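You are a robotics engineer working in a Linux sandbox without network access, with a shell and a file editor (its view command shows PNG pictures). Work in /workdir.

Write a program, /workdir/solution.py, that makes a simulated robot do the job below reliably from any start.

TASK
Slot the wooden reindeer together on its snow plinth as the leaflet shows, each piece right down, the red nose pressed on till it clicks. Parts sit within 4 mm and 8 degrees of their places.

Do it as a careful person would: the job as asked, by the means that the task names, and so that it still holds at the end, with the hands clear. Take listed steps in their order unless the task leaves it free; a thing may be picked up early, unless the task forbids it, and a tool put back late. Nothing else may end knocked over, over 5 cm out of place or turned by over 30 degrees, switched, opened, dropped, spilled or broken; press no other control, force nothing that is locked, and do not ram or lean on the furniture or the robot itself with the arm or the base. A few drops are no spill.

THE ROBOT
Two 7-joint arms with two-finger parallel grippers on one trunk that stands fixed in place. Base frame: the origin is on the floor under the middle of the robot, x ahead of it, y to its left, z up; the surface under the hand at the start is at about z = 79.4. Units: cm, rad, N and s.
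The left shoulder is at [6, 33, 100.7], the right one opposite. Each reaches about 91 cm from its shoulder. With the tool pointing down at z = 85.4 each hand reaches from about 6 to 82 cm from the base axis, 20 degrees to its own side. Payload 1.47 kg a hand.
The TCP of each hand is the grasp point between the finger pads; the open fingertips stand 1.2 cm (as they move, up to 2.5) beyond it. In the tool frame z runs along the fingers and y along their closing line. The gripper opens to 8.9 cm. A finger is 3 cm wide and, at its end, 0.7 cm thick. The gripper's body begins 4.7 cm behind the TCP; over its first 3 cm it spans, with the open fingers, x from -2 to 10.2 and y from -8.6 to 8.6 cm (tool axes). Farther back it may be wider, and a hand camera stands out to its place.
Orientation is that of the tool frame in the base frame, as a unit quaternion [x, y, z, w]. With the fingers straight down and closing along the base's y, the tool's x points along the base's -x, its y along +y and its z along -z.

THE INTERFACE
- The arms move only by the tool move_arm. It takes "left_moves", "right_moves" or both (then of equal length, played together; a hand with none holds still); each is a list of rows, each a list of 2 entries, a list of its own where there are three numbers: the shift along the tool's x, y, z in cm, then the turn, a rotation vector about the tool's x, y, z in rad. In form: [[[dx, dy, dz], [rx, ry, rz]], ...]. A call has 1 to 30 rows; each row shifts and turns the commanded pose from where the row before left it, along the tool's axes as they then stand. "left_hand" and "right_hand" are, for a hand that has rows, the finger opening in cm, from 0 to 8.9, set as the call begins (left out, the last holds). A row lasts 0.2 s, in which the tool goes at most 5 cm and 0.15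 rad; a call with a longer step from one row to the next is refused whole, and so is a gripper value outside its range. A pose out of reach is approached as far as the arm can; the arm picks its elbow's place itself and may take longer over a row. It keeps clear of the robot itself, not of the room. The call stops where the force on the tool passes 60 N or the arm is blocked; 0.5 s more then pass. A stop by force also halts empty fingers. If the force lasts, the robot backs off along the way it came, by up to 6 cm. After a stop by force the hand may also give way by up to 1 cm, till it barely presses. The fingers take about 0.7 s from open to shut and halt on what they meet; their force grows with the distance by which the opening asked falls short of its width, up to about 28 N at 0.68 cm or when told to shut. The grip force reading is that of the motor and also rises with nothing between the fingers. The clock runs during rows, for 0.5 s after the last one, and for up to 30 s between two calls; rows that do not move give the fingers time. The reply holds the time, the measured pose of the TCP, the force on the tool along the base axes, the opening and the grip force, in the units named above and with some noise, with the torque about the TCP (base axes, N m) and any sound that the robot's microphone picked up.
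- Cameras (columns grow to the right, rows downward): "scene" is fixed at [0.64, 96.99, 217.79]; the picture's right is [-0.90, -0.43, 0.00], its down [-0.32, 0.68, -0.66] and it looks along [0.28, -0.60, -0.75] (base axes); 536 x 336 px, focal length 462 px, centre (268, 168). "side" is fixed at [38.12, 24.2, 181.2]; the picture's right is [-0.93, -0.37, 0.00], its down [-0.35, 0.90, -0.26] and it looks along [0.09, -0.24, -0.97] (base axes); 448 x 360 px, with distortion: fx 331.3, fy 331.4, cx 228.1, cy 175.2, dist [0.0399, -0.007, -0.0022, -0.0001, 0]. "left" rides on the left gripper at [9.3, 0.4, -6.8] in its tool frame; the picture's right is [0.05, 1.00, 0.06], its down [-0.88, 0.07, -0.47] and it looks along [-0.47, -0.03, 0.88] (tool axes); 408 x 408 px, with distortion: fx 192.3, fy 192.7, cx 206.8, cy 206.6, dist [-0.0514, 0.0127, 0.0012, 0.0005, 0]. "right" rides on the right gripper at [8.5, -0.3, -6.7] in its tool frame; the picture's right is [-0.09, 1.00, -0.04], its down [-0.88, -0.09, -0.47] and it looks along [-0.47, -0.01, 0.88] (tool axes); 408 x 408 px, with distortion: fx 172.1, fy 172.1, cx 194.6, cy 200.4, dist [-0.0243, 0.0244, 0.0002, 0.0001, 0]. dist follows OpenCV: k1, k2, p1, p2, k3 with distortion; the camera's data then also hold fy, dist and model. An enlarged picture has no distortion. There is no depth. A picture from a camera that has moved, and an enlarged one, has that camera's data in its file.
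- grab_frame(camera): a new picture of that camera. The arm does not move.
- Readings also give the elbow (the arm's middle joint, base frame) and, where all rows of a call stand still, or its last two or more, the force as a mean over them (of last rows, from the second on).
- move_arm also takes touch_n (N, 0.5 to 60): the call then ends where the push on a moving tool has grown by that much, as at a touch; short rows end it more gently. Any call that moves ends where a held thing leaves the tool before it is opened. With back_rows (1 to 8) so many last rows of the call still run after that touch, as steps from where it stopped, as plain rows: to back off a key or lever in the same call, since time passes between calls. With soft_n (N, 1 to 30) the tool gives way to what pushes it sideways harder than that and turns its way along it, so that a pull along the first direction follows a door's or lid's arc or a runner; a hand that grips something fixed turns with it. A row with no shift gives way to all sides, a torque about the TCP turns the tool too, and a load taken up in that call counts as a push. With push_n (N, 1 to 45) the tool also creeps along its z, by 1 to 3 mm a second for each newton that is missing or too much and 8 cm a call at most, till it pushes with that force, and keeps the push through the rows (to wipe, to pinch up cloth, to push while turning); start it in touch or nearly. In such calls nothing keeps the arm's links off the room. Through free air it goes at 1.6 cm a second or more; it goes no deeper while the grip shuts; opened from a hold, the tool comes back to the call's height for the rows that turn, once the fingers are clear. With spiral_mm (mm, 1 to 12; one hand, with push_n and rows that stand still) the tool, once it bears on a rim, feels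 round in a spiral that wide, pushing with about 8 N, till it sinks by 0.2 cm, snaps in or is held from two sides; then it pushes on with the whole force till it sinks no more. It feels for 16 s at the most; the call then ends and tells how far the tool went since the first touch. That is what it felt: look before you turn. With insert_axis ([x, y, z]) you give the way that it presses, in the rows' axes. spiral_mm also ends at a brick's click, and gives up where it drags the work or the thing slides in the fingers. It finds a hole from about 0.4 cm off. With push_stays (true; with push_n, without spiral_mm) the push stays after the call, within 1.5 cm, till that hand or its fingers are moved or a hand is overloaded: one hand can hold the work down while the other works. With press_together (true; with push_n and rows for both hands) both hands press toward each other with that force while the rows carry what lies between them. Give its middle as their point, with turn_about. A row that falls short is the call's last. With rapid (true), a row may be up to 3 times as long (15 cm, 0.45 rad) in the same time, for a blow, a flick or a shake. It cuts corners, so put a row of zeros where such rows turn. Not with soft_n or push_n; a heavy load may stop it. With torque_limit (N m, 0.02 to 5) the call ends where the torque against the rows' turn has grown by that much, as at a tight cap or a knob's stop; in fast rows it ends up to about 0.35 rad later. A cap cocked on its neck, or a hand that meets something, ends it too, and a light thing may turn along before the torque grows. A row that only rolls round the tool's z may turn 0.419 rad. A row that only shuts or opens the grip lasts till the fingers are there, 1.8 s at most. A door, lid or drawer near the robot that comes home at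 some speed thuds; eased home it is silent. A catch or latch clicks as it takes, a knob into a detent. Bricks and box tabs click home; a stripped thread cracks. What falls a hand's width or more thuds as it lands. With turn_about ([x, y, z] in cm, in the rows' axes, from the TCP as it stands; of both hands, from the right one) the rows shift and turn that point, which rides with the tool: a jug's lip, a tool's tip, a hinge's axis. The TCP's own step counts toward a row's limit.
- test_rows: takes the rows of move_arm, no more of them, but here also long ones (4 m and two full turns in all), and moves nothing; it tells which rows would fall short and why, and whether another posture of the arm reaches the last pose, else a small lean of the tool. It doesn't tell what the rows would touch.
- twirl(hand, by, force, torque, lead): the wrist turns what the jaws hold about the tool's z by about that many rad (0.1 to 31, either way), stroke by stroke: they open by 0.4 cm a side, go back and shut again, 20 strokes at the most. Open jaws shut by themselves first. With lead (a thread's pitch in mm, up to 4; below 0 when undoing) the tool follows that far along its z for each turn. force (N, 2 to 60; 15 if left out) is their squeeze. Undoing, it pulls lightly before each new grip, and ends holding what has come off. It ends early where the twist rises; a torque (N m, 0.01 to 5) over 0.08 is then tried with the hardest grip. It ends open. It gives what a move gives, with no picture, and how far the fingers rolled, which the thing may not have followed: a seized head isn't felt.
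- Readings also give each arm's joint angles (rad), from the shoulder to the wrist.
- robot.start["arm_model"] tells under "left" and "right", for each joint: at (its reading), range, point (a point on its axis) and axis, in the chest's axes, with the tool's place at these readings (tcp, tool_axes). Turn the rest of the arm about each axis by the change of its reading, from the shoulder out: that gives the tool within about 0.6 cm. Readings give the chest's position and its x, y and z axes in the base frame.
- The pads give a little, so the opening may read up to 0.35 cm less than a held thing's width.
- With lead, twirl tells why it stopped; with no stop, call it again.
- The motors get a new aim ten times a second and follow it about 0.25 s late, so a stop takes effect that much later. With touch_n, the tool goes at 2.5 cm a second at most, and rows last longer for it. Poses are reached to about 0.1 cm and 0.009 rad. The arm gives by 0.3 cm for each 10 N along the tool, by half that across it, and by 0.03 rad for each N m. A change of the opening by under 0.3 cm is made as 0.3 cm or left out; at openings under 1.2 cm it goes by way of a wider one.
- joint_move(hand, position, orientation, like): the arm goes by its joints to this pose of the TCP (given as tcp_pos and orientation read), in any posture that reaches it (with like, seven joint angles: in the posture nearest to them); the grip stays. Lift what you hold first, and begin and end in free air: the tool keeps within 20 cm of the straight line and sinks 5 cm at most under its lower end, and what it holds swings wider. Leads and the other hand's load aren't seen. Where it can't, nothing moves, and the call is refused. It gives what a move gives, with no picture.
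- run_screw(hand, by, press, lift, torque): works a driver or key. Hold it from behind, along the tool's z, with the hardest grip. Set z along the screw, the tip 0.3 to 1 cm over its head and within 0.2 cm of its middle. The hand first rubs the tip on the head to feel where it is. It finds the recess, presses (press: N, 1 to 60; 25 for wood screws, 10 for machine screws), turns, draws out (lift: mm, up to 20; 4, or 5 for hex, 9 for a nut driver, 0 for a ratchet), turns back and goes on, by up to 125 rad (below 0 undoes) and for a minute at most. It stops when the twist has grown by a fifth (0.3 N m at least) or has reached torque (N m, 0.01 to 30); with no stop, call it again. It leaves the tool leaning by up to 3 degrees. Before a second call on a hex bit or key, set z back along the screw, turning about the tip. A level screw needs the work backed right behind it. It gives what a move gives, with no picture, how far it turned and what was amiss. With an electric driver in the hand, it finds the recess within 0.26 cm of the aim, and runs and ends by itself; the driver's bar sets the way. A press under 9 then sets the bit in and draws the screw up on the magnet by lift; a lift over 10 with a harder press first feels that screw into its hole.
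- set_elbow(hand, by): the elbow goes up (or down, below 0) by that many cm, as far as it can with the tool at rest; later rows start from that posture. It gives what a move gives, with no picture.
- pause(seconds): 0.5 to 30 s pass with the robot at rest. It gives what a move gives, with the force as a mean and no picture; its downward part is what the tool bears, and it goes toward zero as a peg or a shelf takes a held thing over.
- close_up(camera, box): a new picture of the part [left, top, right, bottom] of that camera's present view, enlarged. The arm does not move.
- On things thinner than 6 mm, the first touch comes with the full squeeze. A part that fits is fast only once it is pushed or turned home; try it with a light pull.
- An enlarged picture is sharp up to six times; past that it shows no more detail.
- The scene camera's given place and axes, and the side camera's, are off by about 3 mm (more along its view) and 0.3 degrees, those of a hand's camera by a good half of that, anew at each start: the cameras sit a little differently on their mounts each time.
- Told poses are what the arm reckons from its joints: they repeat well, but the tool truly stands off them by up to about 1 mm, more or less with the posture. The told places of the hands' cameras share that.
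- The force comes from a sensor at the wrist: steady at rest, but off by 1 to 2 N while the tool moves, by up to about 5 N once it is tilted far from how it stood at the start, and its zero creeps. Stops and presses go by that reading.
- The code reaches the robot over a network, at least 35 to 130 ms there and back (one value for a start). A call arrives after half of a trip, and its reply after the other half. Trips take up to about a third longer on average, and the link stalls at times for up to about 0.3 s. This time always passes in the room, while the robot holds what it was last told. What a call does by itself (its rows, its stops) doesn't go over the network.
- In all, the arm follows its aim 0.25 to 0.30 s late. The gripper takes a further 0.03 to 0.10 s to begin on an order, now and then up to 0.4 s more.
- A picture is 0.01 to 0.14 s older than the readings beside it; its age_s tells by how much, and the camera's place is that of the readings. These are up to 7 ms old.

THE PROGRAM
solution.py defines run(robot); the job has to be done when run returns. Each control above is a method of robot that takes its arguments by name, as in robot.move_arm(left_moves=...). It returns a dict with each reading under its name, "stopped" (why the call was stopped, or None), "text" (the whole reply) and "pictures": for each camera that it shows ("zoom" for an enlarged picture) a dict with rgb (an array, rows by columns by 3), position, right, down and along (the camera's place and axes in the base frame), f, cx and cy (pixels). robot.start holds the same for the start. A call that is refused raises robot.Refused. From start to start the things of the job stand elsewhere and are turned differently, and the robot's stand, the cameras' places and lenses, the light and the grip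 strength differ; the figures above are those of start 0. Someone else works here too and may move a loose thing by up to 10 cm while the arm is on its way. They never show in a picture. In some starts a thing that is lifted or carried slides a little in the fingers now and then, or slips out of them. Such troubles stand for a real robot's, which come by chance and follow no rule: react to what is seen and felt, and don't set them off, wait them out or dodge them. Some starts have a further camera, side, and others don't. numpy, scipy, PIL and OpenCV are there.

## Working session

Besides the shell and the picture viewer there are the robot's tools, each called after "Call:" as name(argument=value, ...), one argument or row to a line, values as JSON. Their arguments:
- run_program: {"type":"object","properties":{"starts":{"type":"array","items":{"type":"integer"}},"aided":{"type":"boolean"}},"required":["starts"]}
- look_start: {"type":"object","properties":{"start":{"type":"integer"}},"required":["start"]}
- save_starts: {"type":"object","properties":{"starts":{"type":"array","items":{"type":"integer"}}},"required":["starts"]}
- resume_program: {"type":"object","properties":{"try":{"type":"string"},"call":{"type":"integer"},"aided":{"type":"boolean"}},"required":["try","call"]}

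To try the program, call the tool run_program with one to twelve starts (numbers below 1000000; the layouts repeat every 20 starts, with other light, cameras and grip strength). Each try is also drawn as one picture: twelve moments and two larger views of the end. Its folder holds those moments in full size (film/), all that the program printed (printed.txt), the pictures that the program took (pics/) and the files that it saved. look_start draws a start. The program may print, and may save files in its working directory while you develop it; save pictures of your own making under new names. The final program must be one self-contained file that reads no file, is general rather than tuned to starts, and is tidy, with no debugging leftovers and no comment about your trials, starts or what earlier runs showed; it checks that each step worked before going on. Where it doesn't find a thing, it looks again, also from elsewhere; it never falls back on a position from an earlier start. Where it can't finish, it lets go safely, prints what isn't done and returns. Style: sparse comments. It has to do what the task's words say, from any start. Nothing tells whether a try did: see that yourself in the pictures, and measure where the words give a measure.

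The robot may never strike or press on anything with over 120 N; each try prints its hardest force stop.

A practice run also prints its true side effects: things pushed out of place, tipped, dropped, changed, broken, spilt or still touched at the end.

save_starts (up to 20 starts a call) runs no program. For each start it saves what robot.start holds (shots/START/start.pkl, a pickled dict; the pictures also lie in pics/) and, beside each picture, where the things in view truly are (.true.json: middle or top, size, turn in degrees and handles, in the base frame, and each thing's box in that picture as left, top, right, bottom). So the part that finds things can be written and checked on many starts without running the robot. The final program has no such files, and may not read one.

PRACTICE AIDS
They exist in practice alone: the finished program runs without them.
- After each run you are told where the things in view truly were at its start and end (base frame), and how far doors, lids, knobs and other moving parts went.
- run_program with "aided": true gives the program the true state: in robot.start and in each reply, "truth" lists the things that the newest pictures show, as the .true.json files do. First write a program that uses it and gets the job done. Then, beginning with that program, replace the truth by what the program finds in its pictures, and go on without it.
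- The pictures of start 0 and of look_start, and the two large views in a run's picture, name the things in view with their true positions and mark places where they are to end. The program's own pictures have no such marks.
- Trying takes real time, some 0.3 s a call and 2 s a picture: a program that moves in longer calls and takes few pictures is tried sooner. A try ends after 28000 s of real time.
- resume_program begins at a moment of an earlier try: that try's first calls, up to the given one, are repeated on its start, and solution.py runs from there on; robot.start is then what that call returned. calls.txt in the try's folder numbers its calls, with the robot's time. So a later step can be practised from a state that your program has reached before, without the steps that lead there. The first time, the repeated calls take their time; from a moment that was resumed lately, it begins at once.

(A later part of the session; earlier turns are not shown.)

```bash
cd /workdir && cat src/d_shapes.py src/e_model.py src/f_plinth.py
```

```text
# ---------------------------------------------------------------- the kit
# Outlines in cm at nominal size, anticlockwise; the kit's true stretch is measured in the run.

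THICK, PLINTH_HIGH, NOSE_RADIUS, NOSE_FLAT = 0.6, 1.8, 1.0, 0.8
LEG_X, HOLE_Y, BACK_HIGH = 5.2, 2.5, 5.0

HALF_OUTLINES = {
    'legs': [(0, 7.6), (0.8, 7.3), (1.5, 6.0), (1.85, 4.2), (1.85, 0.25), (2.0, 0), (3.05, 0), (3.2, 0.25),
             (3.2, 1.7), (2.9, 4.2), (3.1, 8.0), (2.7, 10.3), (1.6, 11.8), (0.52, 11.8), (0.32, 11.5), (0.32, 9.8)],
    'rib': [(0.32, 2.8), (0.32, 0.3), (0.52, 0), (1.6, 0), (2.25, 1.1), (2.4, 2.6), (2.25, 4.0), (1.6, 5.2),
            (0.75, 5.78)],
    'saddle': [(0.32, 2.8), (0.32, 0.3), (0.52, 0), (2.05, 0), (2.65, 1.0), (2.8, 2.5), (2.7, 3.95),
               (2.0, 5.75), (0.85, 6.39)],
    'tail': [(0.32, 1.2), (0.32, 0.3), (0.52, 0), (1.2, 0), (1.39, 3.0), (1.0, 4.35), (0, 5.6)],
    'ears': [(0.32, 1.2), (0.32, 0.3), (0.52, 0), (1.42, 0), (1.48, 1.25), (2.5, 1.45), (3.6, 2.35), (4.02, 3.4),
             (3.9, 3.55), (2.8, 3.38), (1.12, 2.42), (0.82, 2.68)],
    'antlers': [(0.32, 1.4), (0.32, 0.3), (0.52, 0), (1.5, 0), (1.5, 2.05), (1.25, 2.6), (2.3, 3.9), (3.05, 4.95),
                (5.0, 5.5), (6.03, 7.1), (5.95, 7.5), (5.5, 7.5), (4.55, 6.1), (3.72, 5.9), (4.0, 7.5),
                (5.25, 8.55), (5.3, 9.0), (4.9, 9.15), (4.22, 8.7), (4.25, 9.35), (3.85, 9.68), (3.4, 9.4),
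                (3.12, 7.85), (2.5, 8.5), (2.1, 8.5), (1.98, 8.1), (2.9, 6.85), (2.8, 6.3), (1.88, 4.95),
                (1.45, 5.9), (1.5, 7.1), (1.2, 7.35), (0.87, 7.15), (0.8, 5.7), (1.33, 4.2), (0.5, 3.15)],
}
BODY_OUTLINE = [
    (-7.0, 0), (-5.72, 0), (-5.52, 0.3), (-5.52, 2.0), (-4.88, 2.0), (-4.88, 0.3), (-4.68, 0), (4.68, 0),
    (4.88, 0.3), (4.88, 2.0), (5.52, 2.0), (5.52, 0.3), (5.72, 0), (6.6, 0), (7.4, 0.45), (8.2, 2.4), (8.6, 5.4),
    (9.35, 7.75), (10.8, 8.25), (13.7, 8.6), (14.4, 9.4), (14.25, 10.3), (12.3, 10.35), (11.6, 10.8),
    (10.45, 11.65), (9.82, 11.7), (9.62, 11.4), (9.62, 10.4), (8.98, 10.4), (8.98, 11.4), (8.78, 11.7),
    (7.52, 11.7), (7.32, 11.4), (7.32, 10.4), (6.68, 10.4), (6.68, 11.4), (6.48, 11.7), (6.0, 11.6), (5.35, 7.5),
    (4.35, 5.6), (3.1, 5.2), (2.92, 4.9), (2.92, 3.2), (2.28, 3.2), (2.28, 4.7), (2.08, 5.0), (0.52, 5.0),
    (0.32, 4.7), (0.32, 3.2), (-0.32, 3.2), (-0.32, 4.7), (-0.52, 5.0), (-2.08, 5.0), (-2.28, 4.7), (-2.28, 3.2),
    (-2.92, 3.2), (-2.92, 4.7), (-3.12, 5.0), (-6.68, 5.05), (-6.88, 4.7), (-6.88, 3.8), (-7.52, 3.8),
    (-7.52, 4.7), (-7.7, 5.0), (-8.15, 4.8), (-8.62, 3.1), (-8.2, 0.9)]

# The holders on the board: place in the board's axes and length.
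HOLDERS = [(-19, 5.5, 7.8), (-31, 5.5, 7.8), (22.25, 5.5, 17.9), (-19, -4, 6.0), (-31, -4, 6.0), (-25, -13.5, 6.8),
           (17, -14.5, 4.0), (31, -14.5, 4.4), (25, -5, 4.4)]
HOLDER_WIDE, HOLDER_HIGH = 2.1, 1.2
BOARD = (-37.0, 39.0, -19.0, 10.0)
BOARD_THICK = 0.9
ZONES, MIDDLE_ZONE = [(-36, -14, -16, 9), (4, 37, -20, 8)], (-14, 14, -22, 8)
SEARCH_ORDER = ['body', 'legs', 'legs', 'antlers', 'saddle', 'rib', 'rib', 'ears', 'tail', 'nose']

# The leaflet's steps: the part, its place on what bears it, and how far above that the two first meet.
Step = namedtuple('Step', 'name kind x z entry')
STEPS = [Step('front legs', 'legs', LEG_X, 0.6, 1.2), Step('hind legs', 'legs', -LEG_X, 0.6, 1.2),
         Step('body', 'body', 0.0, 7.8, 4.0), Step('nose', 'nose', 13.3, 10.35, 0.9),
         Step('front rib', 'rib', 2.6, 0.4, 4.8), Step('hind rib', 'rib', -2.6, 0.4, 4.6),
         Step('saddle', 'saddle', 0.0, 0.4, 4.6), Step('tail', 'tail', -7.2, 2.6, 2.45),
         Step('ears', 'ears', 7.0, 9.2, 2.5), Step('antlers', 'antlers', 9.3, 9.0, 2.7)]


def mirrored(half):
    return list(half) + [(-x, z) for x, z in reversed(half) if x > 0]


def rectangle(x, y, length, width):
    return [(x + a * length / 2, y + b * width / 2) for a, b in ((-1, -1), (1, -1), (1, 1), (-1, 1))]


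class Plate:
    """Outlines (the first one anticlockwise, holes clockwise) drawn out along a third axis."""

    CELL = 0.02
    dark_cut = 1

    def __init__(self, loops, thick=THICK, lying=False, spacing=0.16):
        self.loops = [np.array(loop, float) for loop in loops]
        self.half = thick / 2
        self.frame = pose([0, 0, self.half]) if lying else pose(R=rot([np.pi / 2, 0, 0]))
        self.low = np.r_[self.loops[0].min(0), -self.half]
        self.high = np.r_[self.loops[0].max(0), self.half]
        points, tangents = [], []
        for loop in self.loops:
            for a, b in zip(loop, np.roll(loop, -1, 0)):
                n = max(1, int(round(np.linalg.norm(b - a) / spacing)))
                points.append(a + np.outer((np.arange(n) + 0.5) / n, b - a))
                tangents.append(np.tile(unit(b - a), (n, 1)))
        self.points, self.tangents = np.vstack(points), np.vstack(tangents)
        self.normals = self.tangents[:, ::-1] * [1, -1]
        self.origin = self.low[:2] - 0.1
        self.mask = np.zeros(np.ceil((self.high[:2] + 0.1 - self.origin) / self.CELL).astype(int)[::-1], np.uint8)
        cv2.fillPoly(self.mask, [np.round((v - self.origin) / self.CELL).astype(np.int32) for v in self.loops], 1)
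        depth = cv2.distanceTransform(self.mask, cv2.DIST_L2, 3)[7::15, 7::15] * self.CELL
        cells = np.argwhere(depth > 0)
        self.area = (cells[:, ::-1] * 15 + 7) * self.CELL + self.origin
        self.inner = self.area[depth[depth > 0] > 0.2]
        self.corners = self.on_faces(self.loops[0])
        self.surface = self.on_faces(np.vstack([self.loops[0], self.points[::2], self.inner[::5]]))

    def on_faces(self, flat):
        return np.vstack([np.c_[flat, np.full(len(flat), sign * self.half)] for sign in (-1, 1)])

    @staticmethod
    def shadows(corners):
        """Polygons that cover the plate in a picture, from its corners' pixels."""
        a, b = np.split(corners, 2)
        return [a, b, *np.stack([a, b, np.roll(b, 1, 0), np.roll(a, 1, 0)], 1)]

    def covers(self, points):
        cell = ((points[..., :2] - self.origin) / self.CELL + 0.5).astype(int)
        rows, columns = self.mask.shape
        return self.mask[np.clip(cell[..., 1], 0, rows - 1), np.clip(cell[..., 0], 0, columns - 1)] > 0

    def hides(self, eye, points):
        """Which points the plate hides from the eye, all in the plate's axes."""
        way = unit(eye - points)
        near, far = box_span(points, way, self.low, self.high)
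        near = np.maximum(near, 0.0)
        hit = far > near + 0.02
        steps = near[hit, None] + (far - near)[hit, None] * np.linspace(0.02, 0.98, 20)
        hit[hit] = self.covers(points[hit, None] + steps[..., None] * way[hit, None]).any(1)
        return hit

    def face_points(self, eye):
        flat = self.inner[::max(1, len(self.inner) // 150)]
        return np.c_[flat, np.full(len(flat), np.sign(eye[2]) * (self.half + 0.02))]

    def edges(self, eye):
        """Edge points facing the eye: place, tangent, outward way, whether the face (not the cut) lies inside."""
        cut = ((eye[:2] - self.points) * self.normals).sum(1) > 0
        found = []
        for sign in (-1, 1):
            face = sign * eye[2] > self.half + 0.05 * np.linalg.norm(eye - (self.low + self.high) / 2)
            keep = cut | face
            zero = np.zeros(keep.sum())
            out = np.c_[self.normals[keep], zero] if face else np.c_[zero, zero, zero + sign]
            found.append((np.c_[self.points[keep], zero + sign * self.half], np.c_[self.tangents[keep], zero],
                          out, zero + face, np.c_[self.normals[keep], zero + sign]))
        loop = self.loops[0]
        before, after = unit(loop - np.roll(loop, 1, 0)), unit(np.roll(loop, -1, 0) - loop)
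        shown = [((eye[:2] - loop) * t[:, ::-1] * [1, -1]).sum(1) > 0 for t in (before, after)]
        keep = (shown[0] != shown[1]) & (before[:, 0] * after[:, 1] > before[:, 1] * after[:, 0])
        zero = np.zeros(keep.sum())
        out = np.where(shown[0][:, None], before, -after)[keep]
        for level in (-0.5, 0.0, 0.5):
            found.append((np.c_[loop[keep], zero + level * self.half], np.c_[zero, zero, zero + 1],
                          np.c_[out, zero], zero, np.c_[unit(before - after)[keep], zero]))
        return [np.concatenate(column) for column in zip(*found)]


class Ball:
    """The nose, with the mouth of its hole at the origin. It answers the same questions as a plate."""

    dark_cut = 0
    frame = np.eye(4)
    centre = UP * NOSE_FLAT
    low, high = centre - NOSE_RADIUS, centre + NOSE_RADIUS

    def __init__(self):
        z, angle = np.linspace(-0.99, 0.99, 80), np.arange(80) * 2.39996
        self.ways = np.c_[np.sqrt(1 - z * z) * np.cos(angle), np.sqrt(1 - z * z) * np.sin(angle), z]
        self.points = self.corners = self.surface = np.maximum(self.centre + NOSE_RADIUS * self.ways, [-9, -9, 0])

    @staticmethod
    def shadows(corners):
        return [cv2.convexHull(corners)]

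    def hides(self, eye, points):
        way, towards = unit(eye - points), self.centre - points
        return ((towards * way).sum(1) > 0.12) & (np.linalg.norm(np.cross(towards, way), axis=1) < NOSE_RADIUS)

    def face_points(self, eye):
        facing = self.ways @ unit(eye - self.centre)
        return self.surface[(facing > 0.4) & (facing < 0.85) & (self.surface[:, 2] > 0.1)]

    def edges(self, eye):
        sight = unit(eye - self.centre)
        angles = np.linspace(0, 2 * np.pi, 48, endpoint=False)
        out = np.c_[np.cos(angles), np.sin(angles)] @ pointing(sight, np.cross(sight, [1.0, 0.1, 0.0]))[:, :2].T
        out = out[out[:, 2] * NOSE_RADIUS > 0.05 - NOSE_FLAT]
        return [self.centre + NOSE_RADIUS * out, np.cross(sight, out), out, np.ones(len(out)), out]


def box_span(points, way, low, high):
    way = np.where(np.abs(way) < 1e-9, 1e-9, way)
    a, b = (low - points) / way, (high - points) / way
    return np.minimum(a, b).max(-1), np.maximum(a, b).min(-1)


def holder(length):
    plate = Plate([rectangle(0, 0, length, HOLDER_WIDE), rectangle(0, 0, length - 1.3, 0.8)[::-1]], HOLDER_HIGH, True, 0.3)
    plate.dark_cut = 0
    return plate


def make_plates():
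    plates = {name: Plate([mirrored(half)]) for name, half in HALF_OUTLINES.items()}
    plates['body'], plates['nose'] = Plate([BODY_OUTLINE]), Ball()
    angles = np.linspace(0, 2 * np.pi, 96, endpoint=False)
    holes = [rectangle(a * LEG_X, b * HOLE_Y, 0.8, 1.5)[::-1] for a in (-1, 1) for b in (-1, 1)]
    plates['plinth'] = Plate([np.c_[10.8 * np.cos(angles), 6 * np.sin(angles)]] + holes, PLINTH_HIGH, True)
    plates['board'] = Plate([[(BOARD[i], BOARD[j]) for i, j in ((0, 2), (1, 2), (1, 3), (0, 3))]], BOARD_THICK, True, 0.3)
    plates['board'].frame = pose(-UP * BOARD_THICK / 2)
    return plates


class Thing:
    """A plate at a pose. `stretch` (level, upright) is shared by the whole kit."""

    def __init__(self, kind, plate, stretch, T=None):
        self.kind, self.plate, self.stretch, self.T = kind, plate, stretch, T

    @property
    def scale(self):
        return self.stretch[[0, 0, 1]]

    @property
    def shaping(self):
        return np.diag(np.r_[self.scale, 1]) @ self.plate.frame

    @property
    def A(self):
        return self.T @ self.shaping

    def at(self, points):
        return apply(self.T, np.asarray(points, float) * self.scale)

    @property
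    def middle(self):
        return apply(self.A, (self.plate.low + self.plate.high) / 2)

    def outline(self):
        return apply(self.A, self.plate.corners)

    def cloud(self):
        return apply(self.A, self.plate.surface)

    def hides(self, eye, points):
        back = np.linalg.inv(self.A)
        return self.plate.hides(apply(back, eye), apply(back, points))


def fingertip(opening):
    """How far the fingertips stand beyond the TCP."""
    return np.interp(opening, [0, 2.5, 4.5, 6.5, 8.9], [2.5, 2.5, 2.35, 2.0, 1.2])


def hand_boxes(opening):
    """The hand as boxes (low corner, high corner) in the tool's axes."""
    w, tip = opening / 2, fingertip(opening)
    boxes = [((-2.4, -5.3, -8), (2.4, 5.3, -4.5)), ((-3.9, -5.5, -30), (3.9, 5.5, -8)),
             ((-5.0, -2.0, -11), (0, 2.0, -6.0)), ((3, -0.9, -12), (8, 0.9, -7.8)),
             ((7.2, -2.0, -10.8), (11.8, 2.0, -5.6))]
    finger = [(1.35, 0.7, 0, 4.0), (1.55, 0.7, 0.2, 4.0), (0.95, 1.25, 0.9, 4.0), (1.6, 1.7, 3.9, 7.5),
              (1.0, 2.9, 4.7, 7.5), (1.0, 4.1, 5.6, 8.0), (1.0, min(5.4, 8.6 - w), 6.5, 9.5)]
    for half, thick, start, end in finger:
        boxes += [((-half, w, tip - end), (half, w + thick, tip - start)),
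                  ((-half, -w - thick, tip - end), (half, -w, tip - start))]
    return np.array(boxes)


def hand_points(opening):
    shares = np.stack(np.meshgrid([0, 1], [0, 0.5, 1], [0, 0.35, 0.7, 1]), -1).reshape(-1, 1, 3)
    boxes = hand_boxes(opening)
    return (boxes[:, 0] + shares * (boxes[:, 1] - boxes[:, 0])).reshape(-1, 3)


def hand_hides(T, opening, eye, points):
    points = apply(inverse(T), points)
    way = apply(inverse(T), eye) - points
    length = np.linalg.norm(way, axis=1)
    boxes = hand_boxes(opening)[:, :, None]
    near, far = box_span(points, way / length[:, None], boxes[:, 0] - [0.15, 0.03, 0.15],
                         boxes[:, 1] + [0.15, 0.03, 0.15])
    return ((far > np.maximum(near, 0)) & (far < length - 3)).any(0)


def hand_clearance(T, opening, points):
    points = apply(inverse(T), points)
    points = points[(np.abs(points - [3, 0, -12]) < [11, 11, 17]).all(1)]
    if not len(points):
        return 2.0
    boxes = hand_boxes(opening)[:, :, None]
    gap = np.maximum(boxes[:, 0] - points, points - boxes[:, 1])
    return min(2.0, (np.linalg.norm(np.maximum(gap, 0), axis=2) + np.minimum(gap.max(2), 0)).min())


def hand_lowest(T, opening):
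    boxes = hand_boxes(opening)
    return T[2, 3] + (boxes * T[2, :3]).min(1).sum(1).min()


# ---------------------------------------------------------------- finding the plinth

def ovals(picture):
    """Bright blobs that are level ovals of the plinth's proportions: (ray per cm of drop, length per cm, yaw)."""
    grey = cv2.GaussianBlur(cv2.cvtColor(picture.rgb, cv2.COLOR_RGB2GRAY), (0, 0), 0.7)
    eye, found = picture.T[:3, 3], []
    for level in range(90, 250, 10):
        for contour in cv2.findContours((grey > level).astype(np.uint8), cv2.RETR_LIST, cv2.CHAIN_APPROX_NONE)[0]:
            if cv2.contourArea(contour, True) > -200:
                continue
            flat = picture.on_level(contour[:, 0], eye[2] - 100)[:, :2] - eye[:2]
            middle, (short, long), angle = cv2.fitEllipse(flat.astype(np.float32))
            if not 1.62 * short < long < 2.0 * short:
                continue
            yaw = np.radians(angle + 90)
            local = (flat - middle) @ rot(UP * yaw)[:2, :2] / [long / 2, short / 2]
            rough = np.std(np.linalg.norm(local, axis=1))
            if rough < 0.03:
                found.append((rough, np.r_[middle, -100] / 100, long / 100, yaw))
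    kept = []
    for _, ray, length, yaw in sorted(found, key=lambda f: f[0]):
        if all(np.linalg.norm(ray - other[1]) > length / 3 for other in kept):
            kept.append((eye, ray, length, yaw))
    return kept


def match_ovals(found):
    """The plinth's pose and level stretch from two views that agree, or None."""
    best = (np.inf, None)
    for i, a in enumerate(found):
        for b in found[:i]:
            if np.linalg.norm(np.cross(unit(a[1]), unit(b[1]))) < 0.15 or abs(np.sin(a[3] - b[3])) > 0.12:
                continue
            drops = np.linalg.lstsq(np.c_[a[1], -b[1]], b[0] - a[0], rcond=None)[0]
            tops = [v[0] + v[1] * drop for v, drop in zip((a, b), drops)]
            sizes = drops * [a[2], b[2]] / 21.6
            if np.linalg.norm(tops[0] - tops[1]) > 2.5 or sizes.min() < 0.75 or sizes.max() > 1.25 \
                    or np.ptp(sizes) > 0.1 or drops.sum() > best[0]:
                continue
            near = int(np.argmin(drops))
            yaw = (a, b)[near][3] % np.pi - np.pi
            best = (drops.sum(), (pose(tops[near] - UP * PLINTH_HIGH * sizes[near], rot(UP * yaw)), sizes[near]))
    return best[1]
```

```bash
cd /workdir && cat src/g_fit.py src/h_search.py
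```

```text
# ---------------------------------------------------------------- fitting shapes to pictures

def sample(image, pixels):
    pixels = np.asarray(pixels, np.float32)
    grid = pixels.reshape(len(pixels), -1, 2)
    values = cv2.remap(image, grid[..., 0], grid[..., 1], cv2.INTER_LINEAR, borderMode=cv2.BORDER_REPLICATE)
    return values.reshape(pixels.shape[:-1] + image.shape[2:])


def ramp(value, zero, one):
    return np.clip((value - zero) / (one - zero), 0, 1)


def tint(rgb):
    """Brightness, red over green and green over blue, as logarithms."""
    log = np.log(rgb + 10.0)
    return np.stack([np.log(rgb.mean(-1) + 10.0), log[..., 0] - log[..., 1], log[..., 1] - log[..., 2]], -1)


def in_sight(picture, points, things):
    eye = picture.T[:3, 3]
    seen = picture.inside(picture.project(points), 3)
    for thing in things:
        seen[seen] = ~thing.hides(eye, points[seen])
    for T, opening in picture.hands:
        seen[seen] = ~hand_hides(T, opening, eye, points[seen])
    return seen


class Trace:
    """The edges of one thing in one picture."""

    def __init__(self, picture, thing, things):
        self.picture, self.thing = picture, thing
        plate, A = thing.plate, thing.A
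        eye = apply(np.linalg.inv(A), picture.T[:3, 3])
        self.pixel = max((thing.middle - picture.T[:3, 3]) @ picture.T[:3, 2], 5.0) / picture.f
        points, tangents, outward, face, clear = plate.edges(eye)
        seen = in_sight(picture, apply(A, points + 0.06 * clear), things)
        across = points * [1, 1, -1]
        self.points, self.tangents, self.outward = points, tangents, outward
        pixels, normals = self.lines()
        band = ((picture.project(apply(A, across)) - pixels) * normals).sum(1)
        # contrast: 1 where the dark cut lies inside, -1 where it lies outside, 0 where only the face shows
        contrast = np.where(face > 0, np.where(band > 1.0, -1, 0), 1) * plate.dark_cut
        seen &= (face > 0) | (np.abs(band) > 2.5) | (tangents[:, 2] > 0.5)
        # edges that run toward the eye are thinned out in step with their foreshortening
        seen &= np.arange(len(seen)) * 0.618 % 1 < np.linalg.norm(np.cross(tangents, unit(eye - points)), axis=1)
        self.points, self.tangents, self.outward = points[seen], tangents[seen], outward[seen]
        self.contrast, self.count = contrast[seen], int(seen.sum())
        self.weight, self.found, self.normals = np.zeros(self.count), pixels[seen], normals[seen]
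        inner = plate.face_points(eye)
        self.inner = inner[in_sight(picture, apply(A, inner), things)]

    def lines(self):
        A, project = self.thing.A, self.picture.project
        pixels = project(apply(A, self.points))
        normals = unit(project(apply(A, self.points + 0.01 * self.tangents)) - pixels)[:, ::-1] * [1, -1]
        away = project(apply(A, self.points + 0.01 * self.outward)) - pixels
        return pixels, normals * np.where((normals * away).sum(1) < 0, -1, 1)[:, None]

    def search(self, reach):
        """Looks for each edge point within `reach` cm of where it is expected."""
        pixels, self.normals = self.lines()
        grain = max(1.0, 0.035 / self.pixel)
        reach = max(reach / self.pixel, 2.5 * grain)
        offsets = grain * np.arange(-np.ceil(reach / grain) - 3, np.ceil(reach / grain) + 3.1, 0.5)
        image = self.picture.smooth
        profile = sample(image, pixels[:, None] + offsets[:, None] * self.normals[:, None])
        slope = 2 * gaussian_filter1d(profile, 1.2, axis=1, order=1)
        contrast = self.contrast[:, None]
        colourful = np.sqrt(slope.mean(2) ** 2 + 6 * slope.var(2))
        slope = np.where(contrast == 0, colourful, contrast * slope.mean(2))
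        inside, outside = np.roll(profile, 4, 1), np.roll(profile, -4, 1)
        step = contrast * np.log((outside.max(2) + 6) / (inside.max(2) + 6))
        likely = np.where(contrast == 0, 1.0, ramp(step, -0.1, 0.5))
        if len(self.inner) >= 4:
            colour = np.median(tint(sample(image, self.picture.project(apply(self.thing.A, self.inner)))), axis=0)
            spread = np.r_[0.8, 0.12 + 0.35 * np.abs(colour[1:])]
            like = np.exp(-0.5 * (((tint(inside) - colour) / spread) ** 2).sum(2))
            likely = likely * np.where(contrast <= 0, like, 1.0)
        peak = (slope > np.roll(slope, 1, 1)) & (slope >= np.roll(slope, -1, 1)) & (np.abs(offsets) <= reach)
        merit = peak * likely * np.sqrt(ramp(slope / (profile.mean(2) + 25), 0.02, 0.16))
        k = np.clip((merit * np.exp(-0.7 * (offsets / reach) ** 2)).argmax(1), 1, len(offsets) - 2)
        n = np.arange(self.count)
        a, b, c = slope[n, k - 1], slope[n, k], slope[n, k + 1]
        offset = offsets[k] + 0.25 * grain * np.clip((c - a) / np.maximum(2 * b - a - c, 1e-6), -1, 1)
        self.found, self.weight = pixels + offset[:, None] * self.normals, merit[n, k]

    def misses(self):
        pixels = self.picture.project(apply(self.thing.A, self.points))
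        return ((pixels - self.found) * self.normals).sum(1) * self.pixel

    def hits(self):
        return (np.abs(self.misses()) < max(0.06, 1.1 * self.pixel)) & (self.weight > 0.2)


def pose_knob(things, spread, frame=None):
    """Lets things move as one, in the axes of the first; spread holds the expected size of each of six changes."""
    base = things[0].T.copy() if frame is None else frame
    offsets = [inverse(base) @ thing.T for thing in things]

    def put(x):
        moved = base @ pose(x[:3], rot(x[3:]))
        for thing, offset in zip(things, offsets):
            thing.T = moved @ offset
    return put, np.array(spread, float)


def stretch_knob(stretch, spread):
    base = stretch.copy()

    def put(x):
        stretch[:] = base + x
    return put, np.array(spread, float)


def mount_knob(arm):
    def put(x):
        arm.correction = pose(x[:3], rot(x[3:]))
    return put, np.array([0.2, 0.2, 0.25, 0.003, 0.003, 0.003])


def place_knob(picture, spread=0.06):
    """The arm's own error at the moment of one picture."""
    def put(x):
        picture.offset = x
    return put, np.full(3, spread)


def fit(pictures, targets, things, knobs, reaches=(0.5, 0.3, 0.15, 0.08)):
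    """Turns the knobs until the targets' edges lie on those in the pictures. Returns the traces."""
    spread = np.concatenate([s for _, s in knobs])
    cuts = np.cumsum([len(s) for _, s in knobs])[:-1]
    x, traces = np.zeros(len(spread)), []

    def misses(values):
        for (put, _), part in zip(knobs, np.split(values * spread, cuts)):
            put(part)
        return np.concatenate([trace.misses() for trace in traces])

    for reach in reaches:
        traces = [Trace(picture, target, things) for picture in pictures for target in targets]
        traces = [trace for trace in traces if trace.count >= 5]
        if not traces:
            break
        for trace in traces:
            trace.search(reach)
        trust = np.concatenate([t.weight * min(1, 50 / t.count) / (0.03 ** 2 + t.pixel ** 2) for t in traces])
        width = np.concatenate([np.full(t.count, max(reach / 4, 0.8 * t.pixel)) for t in traces])
        base = misses(x)
        J = np.column_stack([(misses(x + step) - base) / 0.01 if s else 0 * base
                             for step, s in zip(0.01 * np.eye(len(x)), spread)])
        change = np.zeros(len(x))
        for ease in (3, 2, 1.4, 1, 1, 1):
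            w = trust / (1 + ((base + J @ change) / (ease * width)) ** 2) ** 1.5
            change = -np.linalg.solve(J.T @ (J * w[:, None]) + np.eye(len(x)), J.T @ (w * base) + x)
        x = x + change
        misses(x)
    return traces


def agreement(traces, thing=None, least=20):
    """The share of a thing's expected edges that the pictures show."""
    traces = [trace for trace in traces if thing in (None, trace.thing)]
    return sum(trace.hits().sum() for trace in traces) / max(least, sum(trace.count for trace in traces))


# ---------------------------------------------------------------- searching for parts

PAIRS = np.triu_indices(3)


def silhouette(picture, thing, mask):
    points = thing.outline()
    if ((points - picture.T[:3, 3]) @ picture.T[:3, 2]).min() > 1:
        for polygon in thing.plate.shadows(np.round(picture.project(points)).astype(np.int32)):
            cv2.fillPoly(mask, [polygon], 1)


class Evidence:
    """What the pixels of a picture look like against the board, and how its edges run in the board's axes."""

    def __init__(self, picture, board):
        self.picture = picture
        u, v = np.meshgrid(np.arange(*BOARD[:2], 0.5), np.arange(*BOARD[2:], 0.5))
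        pixels = picture.project(board.at(np.c_[u.ravel(), v.ravel(), 0 * u.ravel()]))
        pixels = pixels[picture.inside(pixels)]
        soft = cv2.GaussianBlur(picture.smooth, (0, 0), 0.6)
        colours = tint(soft)
        ground = sample(colours, pixels) if len(pixels) > 50 else colours.reshape(-1, 3)
        light, red, yellow = np.moveaxis(colours - np.median(ground, axis=0), 2, 0)
        self.red = ramp(red - 0.5 * np.abs(yellow), 0.35, 0.6)
        self.dark = ramp(light, -0.3, -0.7) * (1 - self.red)
        self.dark *= 1 - cv2.morphologyEx(self.dark, cv2.MORPH_OPEN, np.ones((int(picture.f / 20),) * 2, np.uint8))
        self.wood = ramp(red + yellow, 0.15, 0.35) * (1 - self.red)

        gx, gy = (cv2.Sobel(np.log(soft + 25), -1, i, 1 - i) / 8 for i in (1, 0))
        power = (gx * gx + gy * gy).mean(2) + 0.035 ** 2
        c, s = ((v.mean(2) / power)[..., None] for v in (gx * gx - gy * gy, 2 * gx * gy))
        axes = board.T[:3, :3].T @ picture.T[:3, :3]
        grid = np.stack(np.meshgrid(*(np.arange(n) for n in picture.size)), -1)
        a, b = (axes[:, i] - (grid[..., i, None] - picture.centre[i]) / picture.f * axes[:, 2] for i in (0, 1))
        (a1, a2), (b1, b2) = ([w[..., k] for k in PAIRS] for w in (a, b))
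        self.runs = c * (b1 * b2 - a1 * a2) - s * (a1 * b2 + b1 * a2)

        far = picture.T[:3, 3] + 60 * picture.rays(grid[4::8, 4::8])
        hidden = np.zeros(far.shape[:2])
        for T, opening in picture.hands:
            hidden += hand_hides(T, opening, picture.T[:3, 3], far.reshape(-1, 3)).reshape(hidden.shape)
        self.hidden = cv2.resize(hidden, tuple(picture.size)) > 0.01

    def free(self, known):
        """The pixels that neither a hand nor a known thing accounts for."""
        mask = self.hidden.astype(np.uint8)
        for thing in known:
            silhouette(self.picture, thing, mask)
        return 1 - cv2.dilate(mask, np.ones((3, 3), np.uint8))

    def layers(self, kind, known):
        """Votes for a cut edge, a face and the six terms of an edge's run, then each pixel's weight."""
        face = {'saddle': self.red, 'tail': 0.5 - 0.5 * self.red, 'antlers': 0.5 + 0.3 * self.wood}.get(kind, self.wood)
        votes = np.dstack([self.dark, np.maximum(face, 0.5 * self.dark) - 0.5, self.runs, np.ones_like(face)])
        votes = cv2.GaussianBlur((votes * self.free(known)[..., None]).astype(np.float32), (0, 0), 1.0)
        return [np.ascontiguousarray(v) for v in np.split(votes, 3, axis=2)]


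class Scan:
    """Votes of several pictures, level by level over a zone of the board, for where one part is."""

    CELL = 0.25

    def __init__(self, part, evidence, known, board, zone):
        self.part, self.board, self.levels = part, board, {}
        self.layers = [(e.picture, e.layers(part.kind, known)) for e in evidence]
        self.low = np.array(zone[::2]) * board.stretch[0]
        self.size = np.ceil((np.array(zone[1::2]) * board.stretch[0] - self.low) / self.CELL).astype(int)
        self.pad = int(0.6 * np.linalg.norm(part.plate.high - part.plate.low) / self.CELL) + 2

    def votes(self, level):
        if level not in self.levels:
            total, corner = 0, [*(self.low - self.pad * self.CELL), level * self.CELL]
            for picture, layers in self.layers:
                K = np.array([[picture.f, 0, picture.centre[0]], [0, picture.f, picture.centre[1]], [0, 0, 1]])
                M = inverse(picture.T) @ self.board.T
                H = K @ np.column_stack([M[:3, 0] * self.CELL, M[:3, 1] * self.CELL, apply(M, corner)])
                total += np.dstack([cv2.warpPerspective(layer, H, tuple(self.size + 2 * self.pad),
                                                        flags=cv2.INTER_LINEAR | cv2.WARP_INVERSE_MAP)
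                                    for layer in layers])
            self.levels[level] = np.ascontiguousarray(np.moveaxis(total[..., :8] / (total[..., 8:] + 0.7), 2, 0))
        return self.levels[level]

    def probes(self, A):
        """Points of the part, each with the weights that it gives to the eight votes."""
        plate, upright = self.part.plate, abs(A[2, 2]) < 0.5
        top = 0.0 if upright else plate.half * np.sign(A[2, 2])
        cut, inner, rim, tangents = (v[::max(1, len(v) // n)] for v, n in (
            (plate.points[plate.normals @ A[2, :2] > 0.6], 30), (plate.inner, 30), (plate.points, 70),
            (plate.tangents, 70)))
        sides = plate.half * (-1) ** np.arange(len(rim)) if upright else np.full(len(rim), top)
        return ([((*p, 0), {0: 1 / len(cut)}) for p in cut] + [((*p, top), {1: 1 / len(inner)}) for p in inner]
                + [((*p, side), dict(enumerate(2 / len(rim) * ((2 - np.eye(3)) * np.outer(t, t))[PAIRS], 2)))
                   for p, side, t in zip(rim, sides, unit(tangents @ A[:3, :2].T))])

    def poses(self, R, height, count):
        """The likeliest poses, with their scores, of the part tilted by R with its lowest point at this height."""
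        plate, rest = self.part.plate, pose(R=R)
        middle = apply(rest @ self.part.shaping, (plate.low + plate.high) / 2)
        rest[:3, 3] = [-middle[0], -middle[1], height - apply(rest @ self.part.shaping, plate.corners)[:, 2].min()]
        A, body = rest @ self.part.shaping, self.part.kind == 'body'
        repeats = 2 if R[2, 2] > 0.99 and not body else 1
        turns = np.radians(np.arange(0, 360 / repeats, 3 if body else 5))
        spins = np.array([rot(UP * turn) for turn in turns])
        scores = np.zeros((len(turns), self.size[1], self.size[0]), np.float32)
        for point, weights in self.probes(A):
            place = apply(A, point) / self.CELL
            vote = sum(np.float32(w) * self.votes(round(place[2]))[k] for k, w in weights.items())
            for score, (i, j, _) in zip(scores, np.round(spins @ place).astype(int) + self.pad):
                score += vote[j:j + self.size[1], i:i + self.size[0]]
        found = []
        for _ in range(count):
            k, j, i = np.unravel_index(scores.argmax(), scores.shape)
            place = [*(self.low + self.CELL * np.array([i, j])), 0]
            found.append((scores[k, j, i], self.board.T @ pose(place, spins[k]) @ rest))
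            scores[np.cos((turns - turns[k]) * repeats) > 0.8, max(j - 5, 0):j + 6, max(i - 5, 0):i + 6] = -9
        return found

    def standing(self):
        return self.poses(np.eye(3), 0.0, 5)

    def lying(self):
        heights = np.array([-BOARD_THICK, 0, HOLDER_HIGH / 2, HOLDER_HIGH, PLINTH_HIGH]) * self.board.stretch[1]
        found = [v for R in self.faces() for height in heights for v in self.poses(R, height, 4)]
        return best_of(found, 10) + [v for height in heights[[0, -1]] for v in self.poses(np.eye(3), height, 2)]

    def leaning(self):
        return best_of([v for R in self.faces() for tilt in (0.25, 0.5, 0.8, 1.1, 1.35, 1.57)
                        for way in np.arange(8) * np.pi / 4 for height in (0.0, 1.5)
                        for v in self.poses(rot(tilt * heading(way)) @ R, height, 1)], 24)

    def faces(self):
        return [rot([sign * np.pi / 2, 0, 0]) for sign in (1, -1)[:1 + (self.part.kind == 'body')]]


def best_of(scored, count):
    return sorted(scored, key=lambda v: -v[0])[:count]


def red_balls(evidence, known, radius):
    """Places where red blobs of the nose's size meet in two pictures."""
    rays, places = [], []
    for e in evidence:
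        stats, middles = cv2.connectedComponentsWithStats(((e.red > 0.5) * e.free(known)).astype(np.uint8))[2:]
        for area, middle in zip(stats[1:, 4], middles[1:]):
            ray = e.picture.rays(middle)
            if area > 20:
                rays.append((e.picture.T[:3, 3], unit(ray), np.sqrt(area / np.pi / (ray @ ray) ** 1.5) / e.picture.f))
    for i, a in enumerate(rays):
        for b in rays[:i]:
            if np.linalg.norm(a[0] - b[0]) < 4:
                continue
            lengths = np.linalg.lstsq(np.c_[a[1], -b[1]], b[0] - a[0], rcond=None)[0]
            ends = [v[0] + v[1] * length for v, length in zip((a, b), lengths)]
            sizes = lengths * [a[2], b[2]] / radius
            if np.linalg.norm(ends[0] - ends[1]) < 0.7 and sizes.min() > 0.55 and sizes.max() < 1.35 \
                    and all(np.linalg.norm(ends[0] - place) > 0.5 for place in places):
                places.append(np.mean(ends, 0))
    return places
```

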